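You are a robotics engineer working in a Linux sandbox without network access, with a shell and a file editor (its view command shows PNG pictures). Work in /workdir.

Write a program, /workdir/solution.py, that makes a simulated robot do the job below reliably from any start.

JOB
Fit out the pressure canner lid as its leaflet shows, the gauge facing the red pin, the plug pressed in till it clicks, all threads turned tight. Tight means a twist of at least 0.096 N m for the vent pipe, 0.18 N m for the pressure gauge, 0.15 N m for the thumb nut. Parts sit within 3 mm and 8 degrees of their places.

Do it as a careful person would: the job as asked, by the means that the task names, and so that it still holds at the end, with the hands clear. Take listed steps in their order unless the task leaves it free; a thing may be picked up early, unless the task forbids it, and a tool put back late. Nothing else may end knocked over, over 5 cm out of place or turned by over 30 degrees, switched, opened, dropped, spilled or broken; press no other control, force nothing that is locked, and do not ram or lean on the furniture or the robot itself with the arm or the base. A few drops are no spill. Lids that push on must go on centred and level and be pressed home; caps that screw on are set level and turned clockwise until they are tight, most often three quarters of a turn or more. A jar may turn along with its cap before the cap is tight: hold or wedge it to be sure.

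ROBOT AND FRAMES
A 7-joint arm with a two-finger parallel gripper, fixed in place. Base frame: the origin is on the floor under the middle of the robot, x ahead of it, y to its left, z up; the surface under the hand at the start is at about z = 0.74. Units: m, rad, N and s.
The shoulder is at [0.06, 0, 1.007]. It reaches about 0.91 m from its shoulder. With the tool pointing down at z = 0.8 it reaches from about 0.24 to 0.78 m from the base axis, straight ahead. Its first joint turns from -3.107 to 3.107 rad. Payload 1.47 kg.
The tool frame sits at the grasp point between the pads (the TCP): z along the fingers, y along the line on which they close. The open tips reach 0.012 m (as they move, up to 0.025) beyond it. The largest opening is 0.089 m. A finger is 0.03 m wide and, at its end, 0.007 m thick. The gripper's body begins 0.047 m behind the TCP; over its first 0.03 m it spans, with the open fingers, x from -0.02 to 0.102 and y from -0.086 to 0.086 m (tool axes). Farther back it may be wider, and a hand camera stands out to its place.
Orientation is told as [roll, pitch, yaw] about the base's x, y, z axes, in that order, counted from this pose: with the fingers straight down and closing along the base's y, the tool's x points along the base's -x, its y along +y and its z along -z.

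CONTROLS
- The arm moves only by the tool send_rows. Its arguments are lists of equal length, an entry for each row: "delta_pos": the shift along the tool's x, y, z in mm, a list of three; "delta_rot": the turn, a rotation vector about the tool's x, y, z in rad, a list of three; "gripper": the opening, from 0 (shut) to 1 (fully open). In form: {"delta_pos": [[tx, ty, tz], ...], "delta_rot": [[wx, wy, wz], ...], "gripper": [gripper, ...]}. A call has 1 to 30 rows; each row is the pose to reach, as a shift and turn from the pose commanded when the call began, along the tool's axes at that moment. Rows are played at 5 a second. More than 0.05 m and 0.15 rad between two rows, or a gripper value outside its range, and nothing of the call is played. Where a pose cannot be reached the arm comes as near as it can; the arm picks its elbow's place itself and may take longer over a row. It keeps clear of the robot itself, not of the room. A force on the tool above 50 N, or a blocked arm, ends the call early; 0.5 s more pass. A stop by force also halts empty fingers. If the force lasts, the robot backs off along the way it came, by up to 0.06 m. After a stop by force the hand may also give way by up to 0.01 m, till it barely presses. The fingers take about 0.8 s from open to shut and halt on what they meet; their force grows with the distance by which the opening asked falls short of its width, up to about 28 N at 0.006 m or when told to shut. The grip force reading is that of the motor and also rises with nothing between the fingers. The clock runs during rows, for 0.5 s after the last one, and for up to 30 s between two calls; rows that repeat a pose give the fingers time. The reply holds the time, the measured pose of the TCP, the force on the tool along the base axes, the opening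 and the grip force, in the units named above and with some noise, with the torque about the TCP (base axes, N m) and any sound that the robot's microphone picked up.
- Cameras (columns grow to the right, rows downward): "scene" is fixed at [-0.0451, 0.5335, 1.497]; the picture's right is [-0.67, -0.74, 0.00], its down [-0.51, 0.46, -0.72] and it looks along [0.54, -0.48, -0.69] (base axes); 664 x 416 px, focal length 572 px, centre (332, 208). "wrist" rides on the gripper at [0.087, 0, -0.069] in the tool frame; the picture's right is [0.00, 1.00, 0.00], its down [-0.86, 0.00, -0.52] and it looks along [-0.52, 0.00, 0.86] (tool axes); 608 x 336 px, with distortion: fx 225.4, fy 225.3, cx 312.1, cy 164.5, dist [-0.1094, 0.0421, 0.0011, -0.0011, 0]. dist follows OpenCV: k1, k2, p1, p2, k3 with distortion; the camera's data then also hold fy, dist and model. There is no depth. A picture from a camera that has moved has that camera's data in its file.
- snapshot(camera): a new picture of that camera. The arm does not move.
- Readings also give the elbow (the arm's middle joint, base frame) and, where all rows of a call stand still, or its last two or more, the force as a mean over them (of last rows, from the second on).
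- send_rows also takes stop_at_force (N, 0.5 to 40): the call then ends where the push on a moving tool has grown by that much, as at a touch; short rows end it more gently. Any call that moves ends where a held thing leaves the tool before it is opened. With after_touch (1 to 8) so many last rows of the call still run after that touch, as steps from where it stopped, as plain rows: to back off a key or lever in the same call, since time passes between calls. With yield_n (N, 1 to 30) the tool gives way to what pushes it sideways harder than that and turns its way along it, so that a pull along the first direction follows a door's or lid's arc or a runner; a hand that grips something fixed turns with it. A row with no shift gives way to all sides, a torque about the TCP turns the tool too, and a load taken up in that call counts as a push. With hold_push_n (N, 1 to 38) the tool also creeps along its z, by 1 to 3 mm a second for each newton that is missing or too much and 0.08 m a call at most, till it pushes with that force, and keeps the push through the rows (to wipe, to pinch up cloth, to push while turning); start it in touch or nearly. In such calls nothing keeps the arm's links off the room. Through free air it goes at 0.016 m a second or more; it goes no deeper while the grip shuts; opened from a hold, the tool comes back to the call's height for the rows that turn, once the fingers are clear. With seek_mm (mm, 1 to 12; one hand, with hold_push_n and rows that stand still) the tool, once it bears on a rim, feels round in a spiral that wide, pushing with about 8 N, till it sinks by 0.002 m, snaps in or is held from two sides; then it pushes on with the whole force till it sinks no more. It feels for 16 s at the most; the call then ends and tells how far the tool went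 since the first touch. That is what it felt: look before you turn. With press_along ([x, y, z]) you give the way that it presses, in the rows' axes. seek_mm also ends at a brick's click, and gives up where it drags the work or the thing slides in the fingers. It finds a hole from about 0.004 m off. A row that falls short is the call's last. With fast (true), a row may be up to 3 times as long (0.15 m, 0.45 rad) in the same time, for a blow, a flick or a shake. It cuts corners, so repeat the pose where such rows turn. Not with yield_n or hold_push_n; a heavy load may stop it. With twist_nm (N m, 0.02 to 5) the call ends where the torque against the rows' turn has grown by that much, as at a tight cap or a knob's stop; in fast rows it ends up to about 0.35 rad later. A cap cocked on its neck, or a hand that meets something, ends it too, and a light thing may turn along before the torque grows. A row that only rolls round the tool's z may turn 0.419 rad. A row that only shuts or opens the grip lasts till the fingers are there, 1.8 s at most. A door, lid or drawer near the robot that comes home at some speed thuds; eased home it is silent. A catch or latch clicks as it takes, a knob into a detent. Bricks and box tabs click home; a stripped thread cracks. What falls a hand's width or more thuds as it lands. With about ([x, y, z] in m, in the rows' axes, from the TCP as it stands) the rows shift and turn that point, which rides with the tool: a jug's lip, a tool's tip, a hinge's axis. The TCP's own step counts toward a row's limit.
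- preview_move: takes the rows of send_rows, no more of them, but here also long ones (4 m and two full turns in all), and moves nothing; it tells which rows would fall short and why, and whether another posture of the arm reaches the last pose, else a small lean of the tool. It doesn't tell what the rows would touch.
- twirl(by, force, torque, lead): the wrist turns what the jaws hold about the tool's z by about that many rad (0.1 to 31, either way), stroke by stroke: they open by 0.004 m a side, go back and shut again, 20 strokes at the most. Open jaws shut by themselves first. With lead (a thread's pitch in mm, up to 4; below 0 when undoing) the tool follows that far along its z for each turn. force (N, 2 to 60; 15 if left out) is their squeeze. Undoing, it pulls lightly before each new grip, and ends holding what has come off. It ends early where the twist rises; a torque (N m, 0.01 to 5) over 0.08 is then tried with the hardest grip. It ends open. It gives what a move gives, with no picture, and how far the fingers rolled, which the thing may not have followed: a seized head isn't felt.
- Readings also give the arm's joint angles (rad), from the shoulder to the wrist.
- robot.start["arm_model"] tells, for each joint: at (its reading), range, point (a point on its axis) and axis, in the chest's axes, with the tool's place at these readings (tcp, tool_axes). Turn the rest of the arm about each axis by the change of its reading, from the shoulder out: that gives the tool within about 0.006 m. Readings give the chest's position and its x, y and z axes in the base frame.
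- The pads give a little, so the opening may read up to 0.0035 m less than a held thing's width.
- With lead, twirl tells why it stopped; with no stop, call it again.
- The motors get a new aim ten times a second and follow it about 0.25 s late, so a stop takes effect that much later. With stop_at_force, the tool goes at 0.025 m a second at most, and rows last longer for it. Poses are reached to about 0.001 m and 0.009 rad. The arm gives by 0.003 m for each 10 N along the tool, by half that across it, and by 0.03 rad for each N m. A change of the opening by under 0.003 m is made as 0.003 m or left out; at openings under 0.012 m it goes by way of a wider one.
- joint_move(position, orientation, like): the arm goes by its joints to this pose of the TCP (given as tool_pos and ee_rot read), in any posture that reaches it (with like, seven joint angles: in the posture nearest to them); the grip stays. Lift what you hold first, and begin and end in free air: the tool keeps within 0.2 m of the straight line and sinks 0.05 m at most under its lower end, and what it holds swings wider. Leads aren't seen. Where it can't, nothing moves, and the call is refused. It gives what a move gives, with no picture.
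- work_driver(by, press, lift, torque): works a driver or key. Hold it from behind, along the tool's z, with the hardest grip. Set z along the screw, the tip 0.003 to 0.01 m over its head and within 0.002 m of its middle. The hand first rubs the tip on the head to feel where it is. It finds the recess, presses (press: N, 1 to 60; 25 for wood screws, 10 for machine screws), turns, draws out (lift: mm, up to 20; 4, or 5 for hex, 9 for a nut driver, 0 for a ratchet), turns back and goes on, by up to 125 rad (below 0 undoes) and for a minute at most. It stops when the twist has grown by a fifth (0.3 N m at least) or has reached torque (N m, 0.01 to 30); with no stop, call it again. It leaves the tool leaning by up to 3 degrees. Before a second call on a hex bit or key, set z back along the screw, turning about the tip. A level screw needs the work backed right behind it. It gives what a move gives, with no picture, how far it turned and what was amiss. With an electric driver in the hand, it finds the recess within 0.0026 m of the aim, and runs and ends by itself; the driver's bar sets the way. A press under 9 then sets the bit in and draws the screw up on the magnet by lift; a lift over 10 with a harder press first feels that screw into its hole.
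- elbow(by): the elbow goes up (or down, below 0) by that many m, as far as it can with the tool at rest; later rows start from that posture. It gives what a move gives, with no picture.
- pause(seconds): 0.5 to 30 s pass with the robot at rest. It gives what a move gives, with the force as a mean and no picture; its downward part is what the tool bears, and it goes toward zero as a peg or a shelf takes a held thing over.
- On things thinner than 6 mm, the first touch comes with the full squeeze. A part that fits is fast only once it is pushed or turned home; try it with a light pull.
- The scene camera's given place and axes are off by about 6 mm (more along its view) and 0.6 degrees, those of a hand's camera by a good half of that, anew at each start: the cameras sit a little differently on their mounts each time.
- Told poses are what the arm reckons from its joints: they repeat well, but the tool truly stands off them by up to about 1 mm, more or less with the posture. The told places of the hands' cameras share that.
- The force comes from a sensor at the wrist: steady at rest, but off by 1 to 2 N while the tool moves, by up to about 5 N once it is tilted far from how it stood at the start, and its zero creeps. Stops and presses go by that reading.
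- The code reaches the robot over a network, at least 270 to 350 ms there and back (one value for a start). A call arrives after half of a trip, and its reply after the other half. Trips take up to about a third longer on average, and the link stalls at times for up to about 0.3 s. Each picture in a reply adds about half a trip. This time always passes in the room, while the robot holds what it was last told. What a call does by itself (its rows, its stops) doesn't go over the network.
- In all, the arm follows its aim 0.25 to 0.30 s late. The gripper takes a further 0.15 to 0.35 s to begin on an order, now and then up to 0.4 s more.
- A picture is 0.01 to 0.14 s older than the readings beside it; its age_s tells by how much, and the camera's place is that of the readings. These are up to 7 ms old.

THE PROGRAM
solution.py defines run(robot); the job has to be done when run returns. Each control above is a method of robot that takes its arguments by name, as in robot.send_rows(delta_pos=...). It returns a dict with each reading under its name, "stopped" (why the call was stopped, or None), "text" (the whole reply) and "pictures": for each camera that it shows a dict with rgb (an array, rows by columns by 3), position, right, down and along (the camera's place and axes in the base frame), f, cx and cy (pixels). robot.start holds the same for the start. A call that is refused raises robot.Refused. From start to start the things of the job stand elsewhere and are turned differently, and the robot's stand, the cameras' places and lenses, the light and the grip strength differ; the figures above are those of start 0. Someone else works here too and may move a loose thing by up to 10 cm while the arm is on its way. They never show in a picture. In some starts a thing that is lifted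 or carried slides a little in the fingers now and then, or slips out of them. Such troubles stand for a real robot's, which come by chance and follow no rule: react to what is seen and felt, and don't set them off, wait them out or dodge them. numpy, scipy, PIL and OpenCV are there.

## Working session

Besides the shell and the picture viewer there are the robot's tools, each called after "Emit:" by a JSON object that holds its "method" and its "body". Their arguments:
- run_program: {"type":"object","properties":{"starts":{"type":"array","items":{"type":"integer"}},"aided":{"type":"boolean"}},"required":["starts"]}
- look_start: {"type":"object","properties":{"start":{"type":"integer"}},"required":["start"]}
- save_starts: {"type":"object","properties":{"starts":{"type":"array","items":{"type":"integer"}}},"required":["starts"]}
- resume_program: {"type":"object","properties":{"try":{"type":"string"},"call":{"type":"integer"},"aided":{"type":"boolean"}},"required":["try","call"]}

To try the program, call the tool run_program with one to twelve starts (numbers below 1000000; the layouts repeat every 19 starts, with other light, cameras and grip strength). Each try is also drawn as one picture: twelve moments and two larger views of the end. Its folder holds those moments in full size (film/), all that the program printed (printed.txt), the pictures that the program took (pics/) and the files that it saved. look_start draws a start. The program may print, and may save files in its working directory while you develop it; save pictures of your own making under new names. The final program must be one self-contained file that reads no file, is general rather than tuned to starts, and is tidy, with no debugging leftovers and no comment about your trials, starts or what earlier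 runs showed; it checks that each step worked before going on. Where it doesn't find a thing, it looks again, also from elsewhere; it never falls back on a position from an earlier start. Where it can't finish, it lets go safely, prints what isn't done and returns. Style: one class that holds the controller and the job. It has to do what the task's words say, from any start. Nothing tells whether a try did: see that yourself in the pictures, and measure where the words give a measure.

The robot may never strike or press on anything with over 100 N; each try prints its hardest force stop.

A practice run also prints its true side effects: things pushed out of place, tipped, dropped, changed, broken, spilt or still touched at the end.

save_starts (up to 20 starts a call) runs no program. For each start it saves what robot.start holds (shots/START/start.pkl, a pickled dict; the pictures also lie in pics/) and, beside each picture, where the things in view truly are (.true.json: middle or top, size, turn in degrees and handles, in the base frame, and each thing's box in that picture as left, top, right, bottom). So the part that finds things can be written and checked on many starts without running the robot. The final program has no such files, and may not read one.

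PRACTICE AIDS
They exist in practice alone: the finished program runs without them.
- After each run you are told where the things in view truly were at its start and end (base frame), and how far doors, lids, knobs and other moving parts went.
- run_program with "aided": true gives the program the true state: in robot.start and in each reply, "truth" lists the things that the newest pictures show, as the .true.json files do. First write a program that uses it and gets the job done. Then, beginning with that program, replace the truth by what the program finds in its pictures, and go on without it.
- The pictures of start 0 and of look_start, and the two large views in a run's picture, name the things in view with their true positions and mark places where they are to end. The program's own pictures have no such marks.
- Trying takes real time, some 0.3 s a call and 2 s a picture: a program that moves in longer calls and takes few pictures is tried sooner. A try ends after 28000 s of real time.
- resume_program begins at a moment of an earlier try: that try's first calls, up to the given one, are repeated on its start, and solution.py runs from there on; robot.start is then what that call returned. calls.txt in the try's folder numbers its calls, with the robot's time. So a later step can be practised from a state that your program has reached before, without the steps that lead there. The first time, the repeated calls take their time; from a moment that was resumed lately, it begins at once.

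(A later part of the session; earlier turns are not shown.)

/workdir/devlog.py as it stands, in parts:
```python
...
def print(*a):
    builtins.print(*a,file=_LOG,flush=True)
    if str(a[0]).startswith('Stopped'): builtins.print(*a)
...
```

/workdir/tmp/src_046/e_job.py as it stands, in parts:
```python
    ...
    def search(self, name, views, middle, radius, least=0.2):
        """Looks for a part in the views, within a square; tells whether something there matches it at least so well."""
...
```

```bash
cd /workdir && cat > tmp/s169.py <<'E'
import cv2, numpy as np
ims=[cv2.imread(f'runs/047_start169/pics/{n}_wrist.png') for n in (301,376,379,382,385,388)]
ims=[cv2.resize(i,None,fx=1.5,fy=1.5,interpolation=cv2.INTER_CUBIC) for i in ims]
cv2.imwrite('tmp/sheet169.png',np.vstack([np.hstack(ims[k:k+2]) for k in (0,2,4)]))
E
python3 tmp/s169.py; cat runs/047_start169/pics/376_wrist.json; cat ph.py; cat mkres.py; cat build.sh; cat ed.py
```

```text
{"position": [0.4056, -0.0361, 0.9337], "right": [0.8666, 0.499, 0.0007], "down": [0.4267, -0.7419, 0.5172], "along": [0.2586, -0.448, -0.8559], "f": 225.4, "cx": 312.1, "cy": 164.5, "fy": 225.3, "dist": [-0.1094, 0.0421, 0.0011, -0.0011, 0], "model": "radial", "age_s": 0.025}from tools import *
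import time,sys,os
exec(''.join(open(f'src/{f}.py').read() for f in ('a_geometry','b_arm','c_vision','c2_finding','c3_grasps','d_motion','e_job')))
exec(open('truthpose.py').read())
np.set_printoptions(suppress=True,linewidth=200,precision=3)
def vfile(run,n): return glob.glob(f'runs/{run}/v_{n:03d}_*.pkl')[0]
def state(run,n,start=None):
    v=pk(vfile(run,n)); s=int(run.split('start')[1]) if start is None else start
    st=[d for d in glob.glob('shots/*') if int(d.split('/')[1])%19==s%19][0]
    F=CannerFitter(SimpleNamespace(start=pk(st+'/start.pkl'),Refused=ConnectionError))
    F.poses=v['poses']; F.clutter=v['clutter']; F.table=v['table']; F.mount=v['mount']; F.tint=v['tint']; F.v=v
    return F
def view_of(run,n):
    v=pk(vfile(run,n)); w=read_view(v['pic'],v['tint'],v['mount'],finger_solids(v['tool'],v['width'])); w.raw=v; return w
def tl(T): return np.degrees(np.arctan2(T[2,0],-T[2,2]))
def say(p): return p and f'cost {p.cost:.2f} way {p.grasp.way} at {np.round(apply(inverse(p.grasp.tool),p.grasp.centre)/MM-[0,0,tip_depth(p.grasp.width)/MM],1)} pick {tl(p.pick.tool):.0f} c{p.pick.cost:.2f} place {tl(p.place.tool):.0f} c{p.place.cost:.2f} q {np.round(p.place.joints,1)}'
def show(view,items,c,half=0.03,n=330,gain=1.2,creases=False):
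    c=np.array(c,float); eye=view.camera[:3,3]; a=unit(c-eye); r=unit(np.cross(a,UP)); d=np.cross(a,r); D=np.linalg.norm(c-eye)
    g=(np.arange(n)-(n-1)/2)/n*2*half
    im=cv2.remap(np.ascontiguousarray(view.raw['pic']['rgb'][...,::-1]),project(view,c+g[None,:,None]*r+g[:,None,None]*d)[0],None,cv2.INTER_CUBIC)
    im=(255*(im/255.)**(1/gain)).astype(np.uint8)
    for kind,pose in items:
        P,A,b,h=outline(SHAPES[kind],pose,eye,half/14); Q=P[(b!=h)|creases]-eye; Q=Q*D/(Q@a)[:,None]
        for x,y in zip(Q@r/2/half*n+(n-1)/2,Q@d/2/half*n+(n-1)/2): cv2.circle(im,(int(x*16),int(y*16)),14,(255,0,255),-1,cv2.LINE_AA,4)
    return im
"""mkres.py RUN N exp.py : solution.py = dev build + state of picture N + exp.py (defines go(F)); resume at the call printed."""
import sys,base64,pickle,glob,subprocess,numpy as np
run,n,exp=sys.argv[1],int(sys.argv[2]),sys.argv[3]
v=pickle.load(open(glob.glob(f'runs/{run}/v_{n:03d}_*.pkl')[0],'rb'))
st=pickle.load(open('shots/0/start.pkl','rb'))
L=lambda a:np.asarray(a).tolist()
S=dict(poses={k:L(p) for k,p in v['poses'].items()},mount=L(v['mount']),tint=L(v['tint']),table=L(v['table']),clutter=L(np.round(v['clutter'],4)),held=v['held'] and (v['held'][0],L(v['held'][1])),done=v['done'],start={k:st[k] for k in('arm_model','chest position','chest axes')})
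open('tmp/res.py','w').write(f'S={S!r}\n'+'''
def run(robot):
    spy=Spy(robot); spy.start={**S['start'],**robot.start}; F=Dev(spy)
    F.poses={k:np.array(p) for k,p in S['poses'].items()}; F.mount=np.array(S['mount']); F.tint=np.array(S['tint'],np.float32); F.table=np.array(S['table'],np.float32); F.clutter=np.array(S['clutter']).reshape(-1,3); F.done=S['done']
    w=F.reading['grip_width']; F.opening=w
    if S['held']:
        name,pose=S['held'][0],np.array(S['held'][1]); F.opening=0
        g=min(grasps_of(kind_of(name)),key=lambda g:np.abs(inverse(g.tool)-pose)[:3].dot([1,1,1,100]).sum()+100*abs(g.width-w))
        F.held=SimpleNamespace(name=name,pose=pose,width=w,grasp=g,origin=SimpleNamespace(tool=F.tool,joints=F.joints))
    try: go(F)
    except (SystemError,Setback) as e: print('Stopped',e)
'''+open(exp).read())
subprocess.run(['./build.sh','tmp/res.py']); print('resume at call',v['call']-1)
#!/bin/bash
cd /workdir
SRC="src/a_geometry.py src/b_arm.py src/c_vision.py src/c2_finding.py src/c3_grasps.py src/d_motion.py src/e_job.py"
if [ "$1" = final ]; then cat $SRC > solution.py; else cat $SRC truthpose.py devlog.py "$@" > solution.py; fi
python3 -c "import ast;ast.parse(open('solution.py').read())" && wc solution.py
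def sub(p,pairs):
    s=open(p).read()
    for a,b in pairs:
        assert a in s,(p,a)
        s=s.replace(a,b)
    open(p,'w').write(s)
def block(p,a,b,new):
    s=open(p).read(); i=s.index(a); j=s.index(b,i) if b else len(s); open(p,'w').write(s[:i]+new+s[j:])
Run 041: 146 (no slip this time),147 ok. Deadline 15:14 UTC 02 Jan
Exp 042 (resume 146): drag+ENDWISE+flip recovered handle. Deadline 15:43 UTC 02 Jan
Run 043: dev build src_043 on 149-154
Run 043: 149-152,154 ok; 153 FAILED (gauge never picked). next start 155
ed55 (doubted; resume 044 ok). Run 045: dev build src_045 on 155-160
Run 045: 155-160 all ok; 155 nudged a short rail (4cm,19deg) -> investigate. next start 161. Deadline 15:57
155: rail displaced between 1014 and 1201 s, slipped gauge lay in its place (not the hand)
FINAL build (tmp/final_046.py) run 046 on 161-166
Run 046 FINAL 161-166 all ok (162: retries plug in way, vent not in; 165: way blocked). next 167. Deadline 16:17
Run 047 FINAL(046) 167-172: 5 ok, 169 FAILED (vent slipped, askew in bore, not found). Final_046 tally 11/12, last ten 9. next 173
```

View /workdir/tmp/sheet169.png

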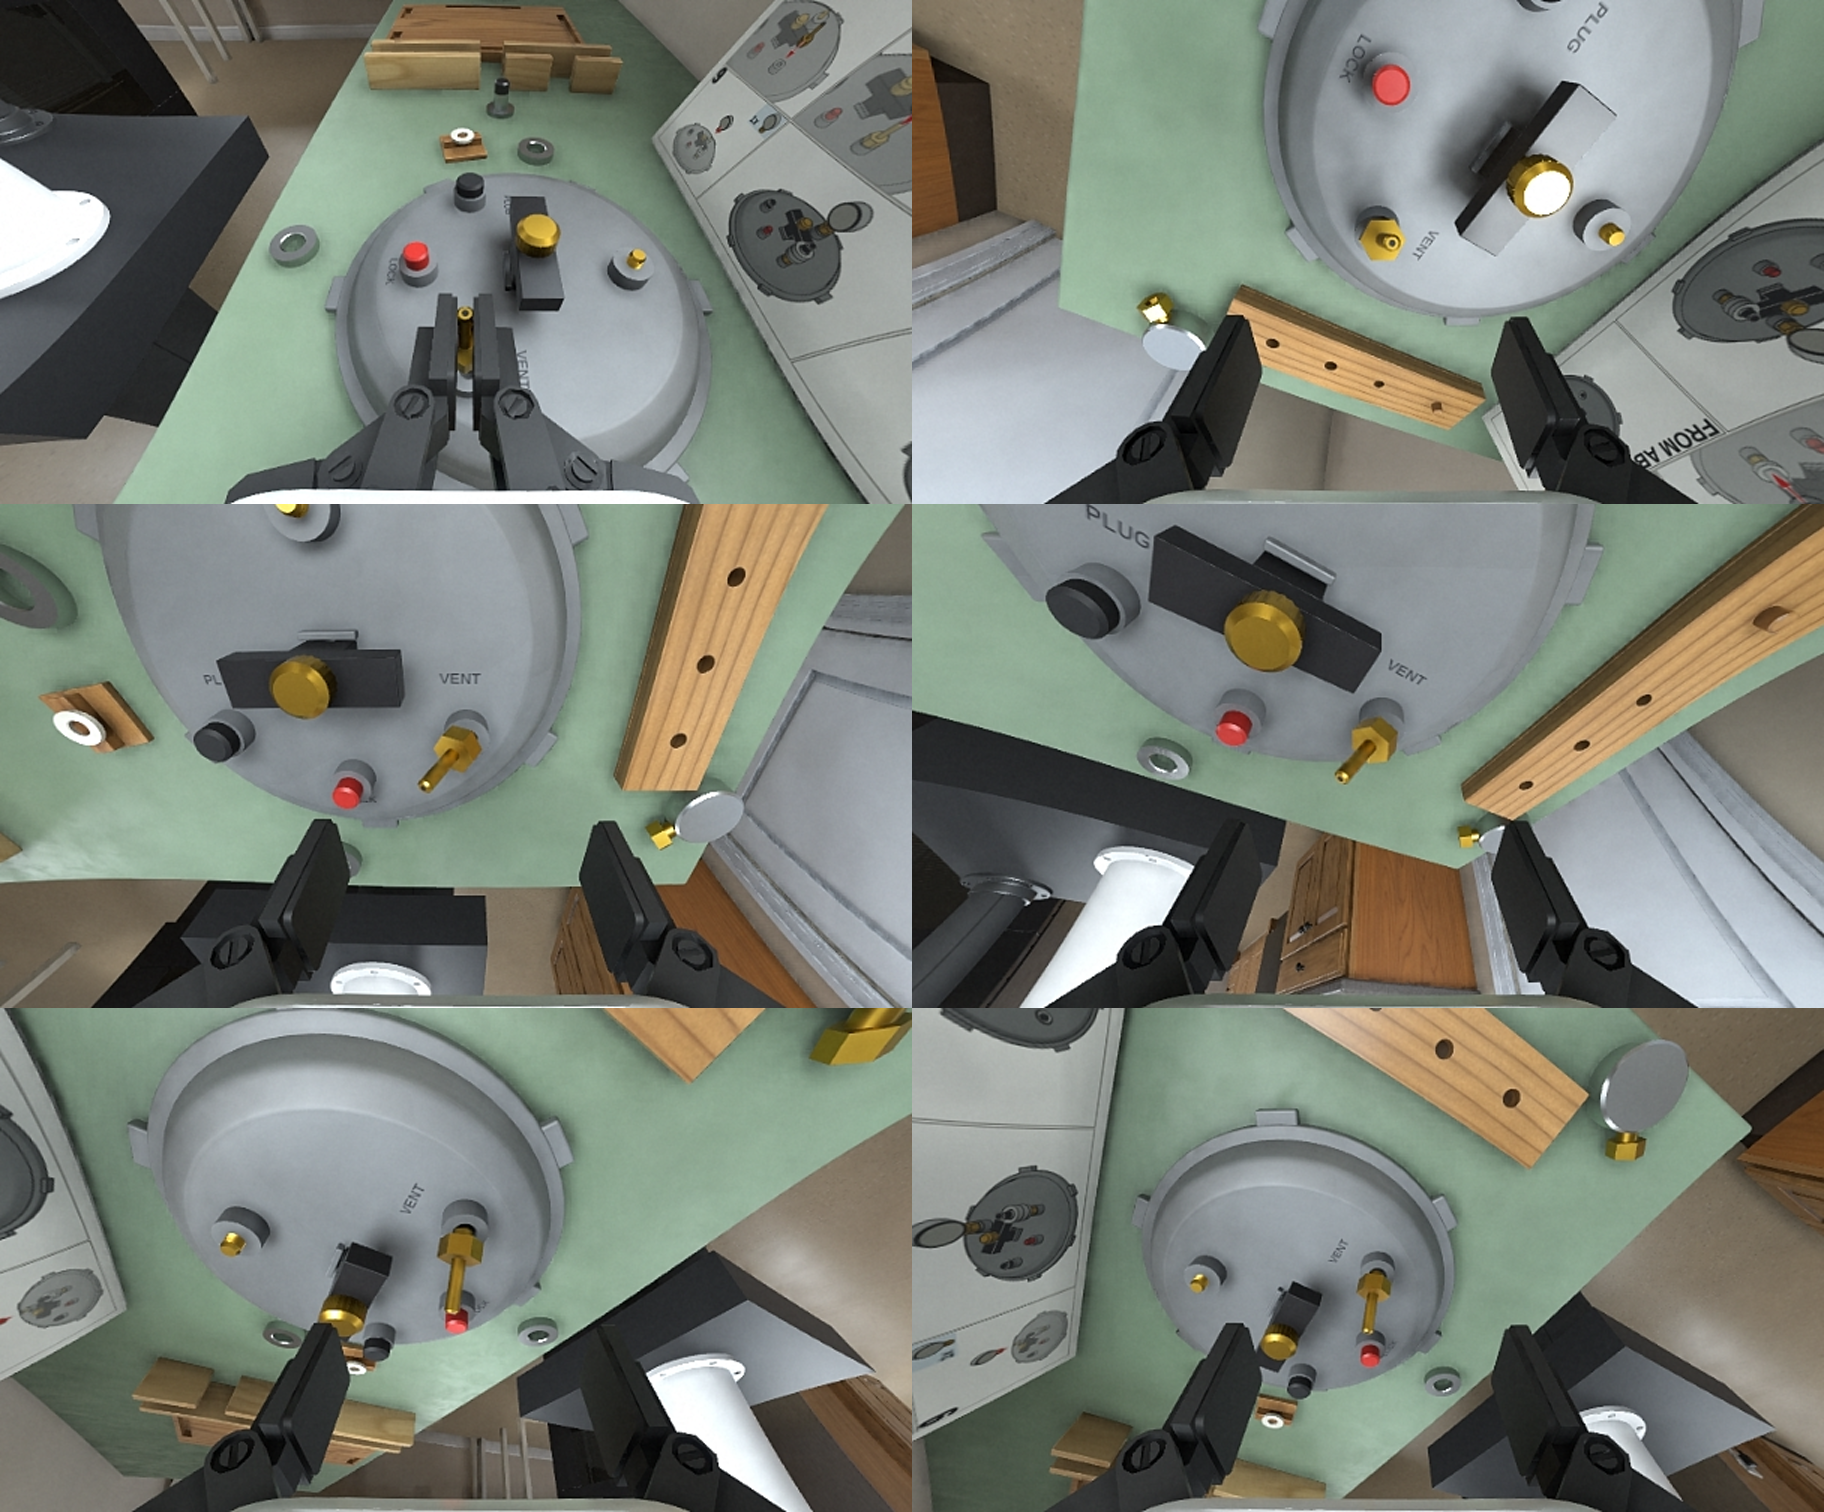

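```bash
cd /workdir && cat devlog.py && cat lg.sh && ./lg.sh 043_start151 "insert vent" 70 | cut -c1-260
```

```text
import pickle, time, builtins
_LOG=open('log.txt','a')
def print(*a):
    builtins.print(*a,file=_LOG,flush=True)
    if str(a[0]).startswith('Stopped'): builtins.print(*a)
def _fmt(a): return ' '.join('%.1f'%x for x in np.ravel(a))
class Spy:
    def __init__(s,r): s.r=r; s.start=r.start; s.Refused=r.Refused; s.calls=0; s.last=None
    def __getattr__(s,k):
        f=getattr(s.r,k)
        def g(**kw):
            s.calls+=1
            try: x=f(**kw)
            except s.Refused as e: print(f'   [{s.calls}] REFUSED',k,str(e)[:150]); raise
            s.last=x
            if x.get('stopped') and 'stop_at_force' not in kw or x.get('heard') or k=='twirl' or 'hold_push_n' in kw:
                print(f'   [{s.calls}] t={x["time"]:.0f}',k,'z %.1f'%(x['tool_pos'][2]*1000-740),'w %.1f'%(x['grip_width']*1000),'F',_fmt(x['wrist_force']),'M',x['moment'],'|',(x.get('stopped') or '')[:60],'|',x.get('heard') or '',x.get('fingers rolled') or '')
            return x
        return g
class Dev(CannerFitter):
    n=0; tag=''; T={}; bias=np.zeros(3)
    def log(s,*a): print(f'[{s.robot.calls} t={s.reading["time"]:.0f} p{s.n}]',*a)
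    def picture(s):
        if s.n>300 or s.tag.startswith('sight') and getattr(s,'lost',0)>4: raise SystemError('too many pictures')
        v=super().picture(); r=s.robot.last; s.T={}
        for t in r.get('truth',[]):
            if t['name'] in NAMES: s.T.setdefault(NAMES[t['name']],[]).append(true_pose(t))
        pickle.dump(dict(pic=dict(r['pictures']['wrist']),truth=r.get('truth',[]),tool=s.tool,width=s.reading['grip_width'],joints=s.joints,poses=dict(s.poses),mount=s.mount,tint=s.tint,table=s.table,held=s.held and (s.held.name,s.held.pose),call=s.robot.calls,done=list(s.done),clutter=s.clutter),open(f'v_{s.n:03d}_{s.tag}.pkl','wb')); s.n+=1
        s.known=getattr(s,'known',{}); s.known.update(s.T)
        return v
    def err(s,name,pose=None,T=None):
        k=kind_of(name); pose=s.poses.get(name) if pose is None else pose; T=T or s.T
        if pose is None: return 'UNKNOWN'
        q=inverse(s.poses['lid'])@pose; out='at '+_fmt(apply(q,MIDDLES[k])/MM)+' tilt %.0f'%np.degrees(np.arccos(np.clip(pose[2,2],-1,1)))
        if k not in T: return out
        r=min(T[k],key=lambda r:np.linalg.norm(r[:3,3]-pose[:3,3])); e=(apply(pose,MIDDLES[k])-apply(r,MIDDLES[k]))/MM; a=abs(np.degrees(np.arccos(np.clip(pose[2,2],-1,1))-np.arccos(np.clip(r[2,2],-1,1))))
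        return out+f' err {_fmt(e)} {a:.0f}deg'+(' ******' if np.linalg.norm(e)>3.5 or a>10 and k not in('ring','washer') else '')
    def survey(s):
        s.tag='survey'; t0=time.time(); super().survey()
        s.log('survey %.0fs'%(time.time()-t0),'mount',_fmt(s.mount[:3,3]/MM),'clutter',len(s.clutter))
        for n in ['lid','leaflet']+FINDING_ORDER:
            e=s.err(n,T=s.known)
            if '**' in e or 'UNK' in e: print('    ',n,e)
    def search(s,name,views,middle,radius,*a):
        r=super().search(name,views,middle,radius,*a); s.lost=0 if r else getattr(s,'lost',0)+1; s.log('search',name,radius,len(views),'match %.2f'%LAST['locate'],s.err(name) if r else 'NOT FOUND'); return r
    def plan(s,name,pose,targets):
        t0=time.time(); p=super().plan(name,pose,targets)
        if not p: return p
        tl=lambda T:np.degrees(np.arctan2(T[2,0],-T[2,2]))
        s.log('plan',name,'%.0f>%.0f'%tuple(np.degrees(np.arccos(np.clip([pose[2,2],targets[0][2,2]],-1,1)))),'%.1fs'%(time.time()-t0),p and f'cost {p.cost:.2f} way {p.grasp.way} at {_fmt(apply(inverse(p.grasp.tool),p.grasp.centre)/MM-[0,0,tip_depth(p.grasp.width)/MM])} pick {tl(p.pick.tool):.0f} c{p.pick.cost:.2f} place {tl(p.place.tool):.0f} c{p.place.cost:.2f} q {_fmt(p.place.joints)}'); return p
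    def pick(s,name,plan,*a):
        s.tag='pick_'+name.replace(' ','_'); super().pick(name,plan,*a); s.log('picked',name,'width %.1f'%(s.held.width/MM),'match %.2f'%LAST['fit'])
    def check_hold(s,view):
        b=s.held.pose; super().check_hold(view); k=kind_of(s.held.name)
        s.log('hold',s.held.name,'shift',_fmt((apply(s.held.pose,MIDDLES[k])-apply(b,MIDDLES[k]))/MM),s.err(s.held.name,s.tool@s.held.pose))
    def aim(s,part):
        c=s.robot.calls; super().aim(part); s.aimed='aim %d: %.2f'%(s.robot.calls-c-1,np.linalg.norm((s.tool@s.held.pose-part)[:2,3])/MM)
    def engages(s):
        c=s.robot.calls; r=super().engages(); s.log('   engages',r,s.robot.calls-c-1,'F',_fmt(s.reading['wrist_force'])); return r
    def probe(s,name):
        s.tag='probe'; super().probe(name); s.log('probe',name,'%.1f'%((s.on_seat(name,s.poses[name]).height-SEATS[name].home)/MM) if name in s.poses else 'ABSENT')
    def wind_gauge(s,*a):
        s.tag='wind_gauge'; r=super().wind_gauge(*a); s.log('wound',a,r,'yaw %.1f'%np.degrees(s.on_seat('gauge',s.poses['gauge']).yaw)); return r
    def draw_tight(s,t):
        y=bearing(s.tool[:3,0]); c=s.robot.calls; r=super().draw_tight(t); s.log('draw_tight',r,s.robot.calls-c,'steps %.1f deg'%np.degrees(wrap(y-bearing(s.tool[:3,0]))),'M',s.reading['moment'][2]); return r
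    def plan_drag(s,name):
        t0=time.time(); st,m=super().plan_drag(name); s.log('DRAG',name,s.err(name),'move',_fmt(s.poses['lid'][:3,:3].T@m/MM),'tilt %.0f'%np.degrees(np.arccos(-st.tool[2,2])),'%.0fs'%(time.time()-t0)); return st,m
    def install(s,name):
        super().install(name); s.log('DONE',name,s.err(name) if kind_of(name) not in ('ring','washer') else '','yaw %.1f'%np.degrees(s.on_seat(name,s.poses[name]).yaw),name=='gauge' and 'true yaw %.0f'%np.degrees(bearing((inverse(s.known['lid'][0])@s.known['gauge'][0])[:3,0])) or '' if s.T else '')
    def follow_lid(s,views):
        b=s.poses['lid']; super().follow_lid(views); m=LAST['fit']; d=inverse(b)@s.poses['lid']
        if np.linalg.norm(d[:3,3])>0.7*MM or m<0.3 or abs(bearing(d[:3,0]))>0.01: s.log('   lid',len(views),'match %.2f'%m,_fmt(d[:3,3]/MM),'%.2f'%np.degrees(bearing(d[:3,0])))
        return m
    def lower(s,goal,**kw):
        r=super().lower(goal,**kw)
        if s.held: s.log('   lowered: part at',_fmt((inverse(s.poses['lid'])@s.tool@s.held.pose)[:3,3]/MM),'F',_fmt(s.reading['wrist_force']),s.__dict__.pop('aimed',''))
        elif r>0.7*MM: s.log('   lowered short by %.1f'%(r/MM))
        return r
    def insert(s,name,*a): s.tag='hover_'+name.replace(' ','_'); return super().insert(name,*a)
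    def sight(s,name): s.tag='sight_'+name.replace(' ','_'); return super().sight(name)
    def inspect(s,name):
        s.tag='inspect_'+name.replace(' ','_'); n=s.n; super().inspect(name)
        if name not in s.poses: return s.log('inspect',name,'ABSENT')
        if kind_of(name) not in PROBED: s.log('inspect',name,s.n-n,'%.1f'%((s.on_seat(name,s.poses[name]).height-SEATS[name].home)/MM),'best %.2f'%max(LAST['fits'][-int((SEATS[name].entry+3*MM-SEATS[name].home)/0.005+1):]),s.err(name))
_print_on=print_on
def print_on(*a):
    r=_print_on(*a); print('   print %.4f'%r); return r
LAST={'fits':[]}
_locate,_fit=locate,fit
def locate(*a,**k):
    r=_locate(*a,**k); LAST['locate']=r[1]; return r
def fit(*a,**k):
    r=_fit(*a,**k); LAST['fit']=r[1]
    if a[1]!='lid': LAST['fits']=LAST['fits'][-30:]+[r[1]]
    return r
def run(robot):
    try: Dev(Spy(robot)).run()
    except SystemError as e: print('Stopped',e)
#!/bin/bash
# lg.sh RUN FROM_PATTERN N
awk -v p="$2" '$0~p{f=1} f' runs/$1/log.txt | grep -v 'None$' | grep -v 'twirl.*| *|' | head -${3:-40} | sed 's/ q .*//; s/deg//' | cut -c1-150
```

```bash
cd /workdir && cat src/b_arm.py; du -sh runs; df -h /workdir | tail -1
```

```text
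# ---------------------------------------------------------------- the arm and the hand

FULL_OPENING = 0.0888
GIVE = 0.15 * MM
CAMERA_AT, CAMERA_AIM = np.array([0.087, 0, -0.069]), np.array([-0.52, 0, 0.854])


def read_arm(start):
    model, chest = start["arm_model"], shift(*start["chest position"])
    chest[:3, :3] = np.transpose(start["chest axes"])
    tool = shift(*model["tcp"])
    tool[:3, :3] = np.transpose(model["tool_axes"])
    return SimpleNamespace(joints=np.array(model["at"]), limits=np.array(model["range"]), tool=chest @ tool,
                           points=apply(chest, model["point"]), axes=unit(np.array(model["axis"])) @ chest[:3, :3].T)


def chain(arm, joints):
    """The tool's pose at these joint angles, and each joint's place and axis."""
    pose, points, axes = np.eye(4), [], []
    for point, axis, angle in zip(arm.points, arm.axes, joints - arm.joints):
        points.append(apply(pose, point))
        axes.append(pose[:3, :3] @ axis)
        link = turn(*axis * angle)
        link[:3, 3] = point - link[:3, :3] @ point
        pose = pose @ link
    return pose @ arm.tool, np.array(points), np.array(axes)


def solve(arm, goal, seed, spare=1.0):
    """Joint angles near the seed that reach the goal with some of the arm's range to spare, or None."""
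    joints = np.array(seed, float)
    for _ in range(40):
        pose, points, axes = chain(arm, joints)
        error = np.r_[goal[:3, 3] - pose[:3, 3], 0.3 * cv2.Rodrigues(goal[:3, :3] @ pose[:3, :3].T)[0].ravel()]
        if np.linalg.norm(error) < 0.3 * MM and abs(joints[2]) < 0.02:
            joints = wrap(joints)
            free = np.minimum(joints - arm.limits[:, 0], arm.limits[:, 1] - joints).min() > 0.1 + 0.15 * spare
            bent = np.linalg.norm(points[5] - points[1]) < 0.647 - 0.012 * spare and joints[5] > 0.1 + 0.15 * spare
            return joints if free and bent else None
        slopes = np.vstack([np.cross(axes, pose[:3, 3] - points).T, 0.3 * axes.T, np.eye(7)[2]])
        step = np.linalg.solve(slopes.T @ slopes + 2e-4 * np.eye(7), slopes.T @ np.r_[error, -joints[2]])
        joints += step * 0.5 / max(0.5, np.abs(step).max())
        joints[3] = max(joints[3], 0.45 + 0.1 * spare)
    return None


def postures(arm, goal):
    """The elbow-up postures that reach the goal, one for each way of bending the wrist."""
    azimuth = bearing(goal[:3, 3] - 0.2 * goal[:3, 2] - arm.points[0])
    roll = wrap(azimuth - bearing(goal[:3, 0]))
    side = np.sign(np.cross([np.cos(azimuth), np.sin(azimuth), 0], goal[:3, 2])[2])
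    twists = (0, 1.6 * side) if goal[2, 2] > -0.75 else (0,)
    found = [solve(arm, goal, [azimuth, 0.3, 0, 1.8, twist, 1.3, roll]) for twist in twists]
    return [joints for joints in found if joints is not None]


def tip_depth(width):
    """How far the fingertips reach beyond the TCP at this opening."""
    return np.sqrt(0.055 ** 2 - (width / 2 - 0.0089) ** 2) - 0.0301


@functools.cache
def hand_boxes(width, opening):
    """Lower and upper corners of boxes round the hand, whose fingers move between the width and the opening."""
    tip, inner, outer = tip_depth(width) / MM, width / 2 / MM, opening / 2 / MM
    fingers = [[(-15, inner, tip - 14), (15, outer + 8, tip)],
               [(-16, inner, tip - 40), (16, outer + 13, tip - 14)],
               [(-22, inner, tip - 110), (22, max(outer + 44, 66), tip - 40)]]
    fingers += [[(low[0], -high[1], low[2]), (high[0], -low[1], high[2])] for low, high in fingers]
    body = [[(-29, -54, -80), (29, 54, -43)], [(-58, -54, -150), (42, 54, -78)], [(-45, -45, -290), (45, 45, -150)],
            [(25, -25, -115), (85, 25, -78)], [(69, -25, -103), (107, 25, -65)]]
    return np.array(fingers + body) * MM


def box_corners(boxes):
    picks = np.indices((2, 2, 2)).reshape(3, -1).T
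    return boxes[:, picks, np.arange(3)].reshape(-1, 3)


def box_gap(boxes, points):
    """The distance from the boxes to the nearest of the points, up to 20 mm."""
    boxes, points, limit = boxes.astype(np.float32), points.T.astype(np.float32, order="C"), 0.02
    for axis in (1, 0, 2):
        points = points[:, (points[axis] > boxes[:, 0, axis].min() - limit) & (points[axis] < boxes[:, 1, axis].max() + limit)]
    squares = sum(np.maximum(np.maximum(boxes[:, :1, axis] - points[axis], points[axis] - boxes[:, 1:, axis]), 0) ** 2
                  for axis in range(3))
    return float(np.sqrt(squares.min(initial=limit ** 2)))


def clearance(tool, boxes, points):
    """How near the boxes, which ride with the tool, come to the table or to the points."""
    return min(apply(tool, box_corners(boxes))[:, 2].min() - TABLE_TOP, box_gap(boxes, apply(inverse(tool), points)))


def aloft(arm, pose, joints, height):
    """A pose and its posture raised to this height: straight and a little toward the robot, or else by the shoulder."""
    rise = height - pose[2, 3]
    if rise < MM:
        return pose, joints
    high = shift(*rise * UP - 0.5 * max(rise - 0.05, 0) * unit(pose[:3, 3] * [1, 1, 0])) @ pose
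    raised = solve(arm, high, joints)
    if raised is None:
        raised = joints - np.eye(7)[1] * rise / np.linalg.norm(pose[:2, 3])
        high = chain(arm, raised)[0]
    return high, raised


def finger_solids(tool, width):
    """What the hand hides from its own camera."""
    return [block(*(high - low)[:2], low[2], high[2], BLACK, at=(low + high)[:2] / 2, place=tool)
            for low, high in hand_boxes(width, width)[:6] / MM]
6.5G	runs
/dev/vda        252G  7.9G   74G  10% /
```

```bash
cd /workdir && cat > tmp/taps.py <<'E'
import glob,re
for f in sorted(glob.glob('runs/0[34]*/log.txt')):
    L=open(f).read().split('\n'); out=[]; plan=''
    for i,l in enumerate(L):
        m=re.search(r'plan vent pipe \d+>0 .*way (\(.*?\)) at (.*?) pick (\S+) c\S+ place (\S+)',l)
        if m: plan=m.groups()
        if 'hold vent pipe' in l:
            seq=[]; h=None
            for k in L[i+1:]:
                m=re.search(r'lowered: part at (\S+) (\S+) (\S+)',k)
                if m: h=m.group(3)
                if 'engages' in k: seq.append(h+('Y' if 'True' in k else 'n'))
                if 'engages True' in k or 'hold ' in k or 'Trying' in k: 
                    if 'Trying' in k: seq.append(k[14:50])
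                    break
            print(f[5:17],plan,re.search(r'shift (\S+ \S+ \S+)',l).group(1),'|',' '.join(seq))
E
python3 tmp/taps.py
```

```text
030_start119 ('(1, 80)', '-8.0 0.0 -3.0', '-10', '80') -0.0 -0.0 -0.0 | 43.4Y
030_start121 ('(1, 50)', '4.0 0.0 -1.0', '-40', '50') 0.0 -0.0 0.0 | 43.8Y
030_start123 ('(1, 70)', '-4.0 0.0 -1.0', '-20', '70') -0.0 -0.0 -0.0 | 45.4n 45.9Y
030_start124 ('(0, 80)', '-8.0 0.0 -3.0', '-10', '80') -0.0 0.1 -0.0 | 43.7n the vent pipe slipped out of the fin
030_start124 ('(1, 80)', '-8.0 0.0 -3.0', '-10', '80') -0.0 0.0 0.0 | 43.2Y
031_start125 ('(1, 70)', '-4.0 0.0 -1.0', '-20', '70') -0.0 -0.0 -0.0 | 43.6Y
031_start126 ('(0, 40)', '8.0 -0.0 -4.5', '-26', '40') 0.0 0.1 0.0 | 43.9Y
031_start127 ('(1, -30)', '-8.0 0.0 -2.0', '60', '-30') -0.0 -0.0 0.0 | 45.2Y
031_start128 ('(1, -20)', '-12.0 0.0 -6.0', '46', '-20') -0.0 0.1 -0.0 | 44.5Y
031_start129 ('(1, 80)', '-8.0 0.0 -1.0', '-10', '80') -0.0 -0.0 0.0 | 42.6n the vent pipe slipped out of the fin
031_start130 ('(1, 50)', '4.0 0.0 -1.0', '-40', '50') -0.0 -0.0 -0.0 | 46.2n 46.2n 46.2n 44.9Y
032_start131 ('(1, 70)', '-4.0 0.0 -1.0', '-20', '70') 0.0 -0.0 0.0 | 45.1n 46.0n 44.7Y
032_start132 ('(1, 70)', '-4.0 0.0 -1.0', '-20', '70') 0.0 0.0 0.0 | 44.0Y
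032_start133 ('(1, 60)', '-4.0 0.0 -1.0', '4', '60') 0.0 -0.0 0.0 | 44.0Y
032_start134 ('(1, 70)', '-4.0 0.0 -1.0', '8', '70') 0.0 -0.0 0.0 | 44.4Y
032_start135 ('(1, -30)', '-8.0 0.0 -2.0', '60', '-30') -0.1 0.0 -0.0 | 44.3Y
032_start136 ('(1, 70)', '-4.0 0.0 -1.0', '-20', '70') -0.0 -0.0 -0.0 | 44.3Y
032_start137 ('(1, 70)', '-4.0 0.0 -1.0', '-20', '70') -0.0 -0.0 -0.0 | 42.3n 43.1Y
034_start138 ('(1, 80)', '-8.0 0.0 -3.0', '-10', '80') -0.0 -0.0 -0.0 | the vent pipe slipped out of the fin
034_start139 ('(1, 60)', '0.0 0.0 0.0', '-30', '60') 0.0 0.0 0.0 | 45.6Y
034_start140 ('(1, 50)', '4.0 0.0 -1.0', '-40', '50') 0.9 0.0 1.2 | 43.6Y
034_start141 ('(1, 80)', '-8.0 0.0 -3.0', '-10', '80') 0.0 -0.0 -0.0 | 43.3Y
034_start142 ('(1, 70)', '-4.0 0.0 -1.0', '-20', '70') -0.0 -0.0 -0.0 | 44.8Y
040_start143 ('(1, 80)', '-8.0 0.0 -2.0', '-10', '80') -0.0 -0.0 0.0 | the vent pipe slipped out of the fin
040_start144 ('(1, 70)', '-4.0 0.0 -1.0', '-20', '70') 0.0 -0.0 0.0 | 44.3Y
040_start145 ('(0, 40)', '8.0 -0.0 -4.5', '-26', '40') -0.0 -0.1 -0.0 | 45.9Y
040_start148 ('(1, 80)', '-8.0 0.0 -3.0', '-10', '80') 0.0 0.0 0.0 | 46.0Y
041_start146 ('(1, -30)', '-8.0 0.0 -3.0', '60', '-30') -0.0 0.0 -0.0 | 43.5Y
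041_start147 ('(1, -10)', '-12.0 0.0 -6.0', '57', '-10') 0.0 -0.0 0.0 | 44.6n 45.4n 46.3n 46.1Y
043_start149 ('(1, 50)', '4.0 0.0 -1.0', '-40', '50') -2.4 0.0 1.8 | 43.0Y
043_start150 ('(1, 70)', '-4.0 0.0 -1.0', '-20', '70') -0.0 0.0 0.0 | 43.5Y
043_start151 ('(1, 70)', '-4.0 0.0 -1.0', '-20', '70') -0.0 0.0 -0.0 | 44.9n 45.8n 47.1n the vent pipe slipped out of the fin
043_start151 ('(1, -40)', '-8.0 0.0 -3.0', '50', '-40') -0.1 0.0 -0.1 | 45.0Y
043_start152 ('(1, 50)', '0.0 0.0 -1.0', '-6', '50') 0.0 -0.0 0.0 | 43.9Y
043_start153 ('(1, 60)', '0.0 0.0 0.0', '-3', '60') 0.0 0.0 0.0 | 44.5Y
043_start154 ('(1, 50)', '4.0 0.0 -1.0', '-40', '50') -0.0 -0.0 -0.0 | 46.3Y
045_start155 ('(1, 70)', '-4.0 0.0 -1.0', '-20', '70') 0.0 0.0 0.0 | 45.0n 44.6Y
045_start156 ('(1, 70)', '-4.0 0.0 -1.0', '-20', '70') 0.0 0.0 0.0 | 44.5Y
045_start157 ('(1, 80)', '-8.0 0.0 -3.0', '-10', '80') 0.0 0.0 0.0 | 43.6Y
045_start158 ('(1, 60)', '0.0 0.0 0.0', '-30', '60') -0.0 -0.0 -0.0 | 45.4n 45.4n 43.5Y
045_start159 ('(1, 50)', '4.0 0.0 -1.0', '-40', '50') 0.9 0.0 1.2 | 45.0Y
045_start160 ('(1, 70)', '-4.0 0.0 -1.0', '-20', '70') -0.0 -0.0 -0.0 | 44.3Y
```

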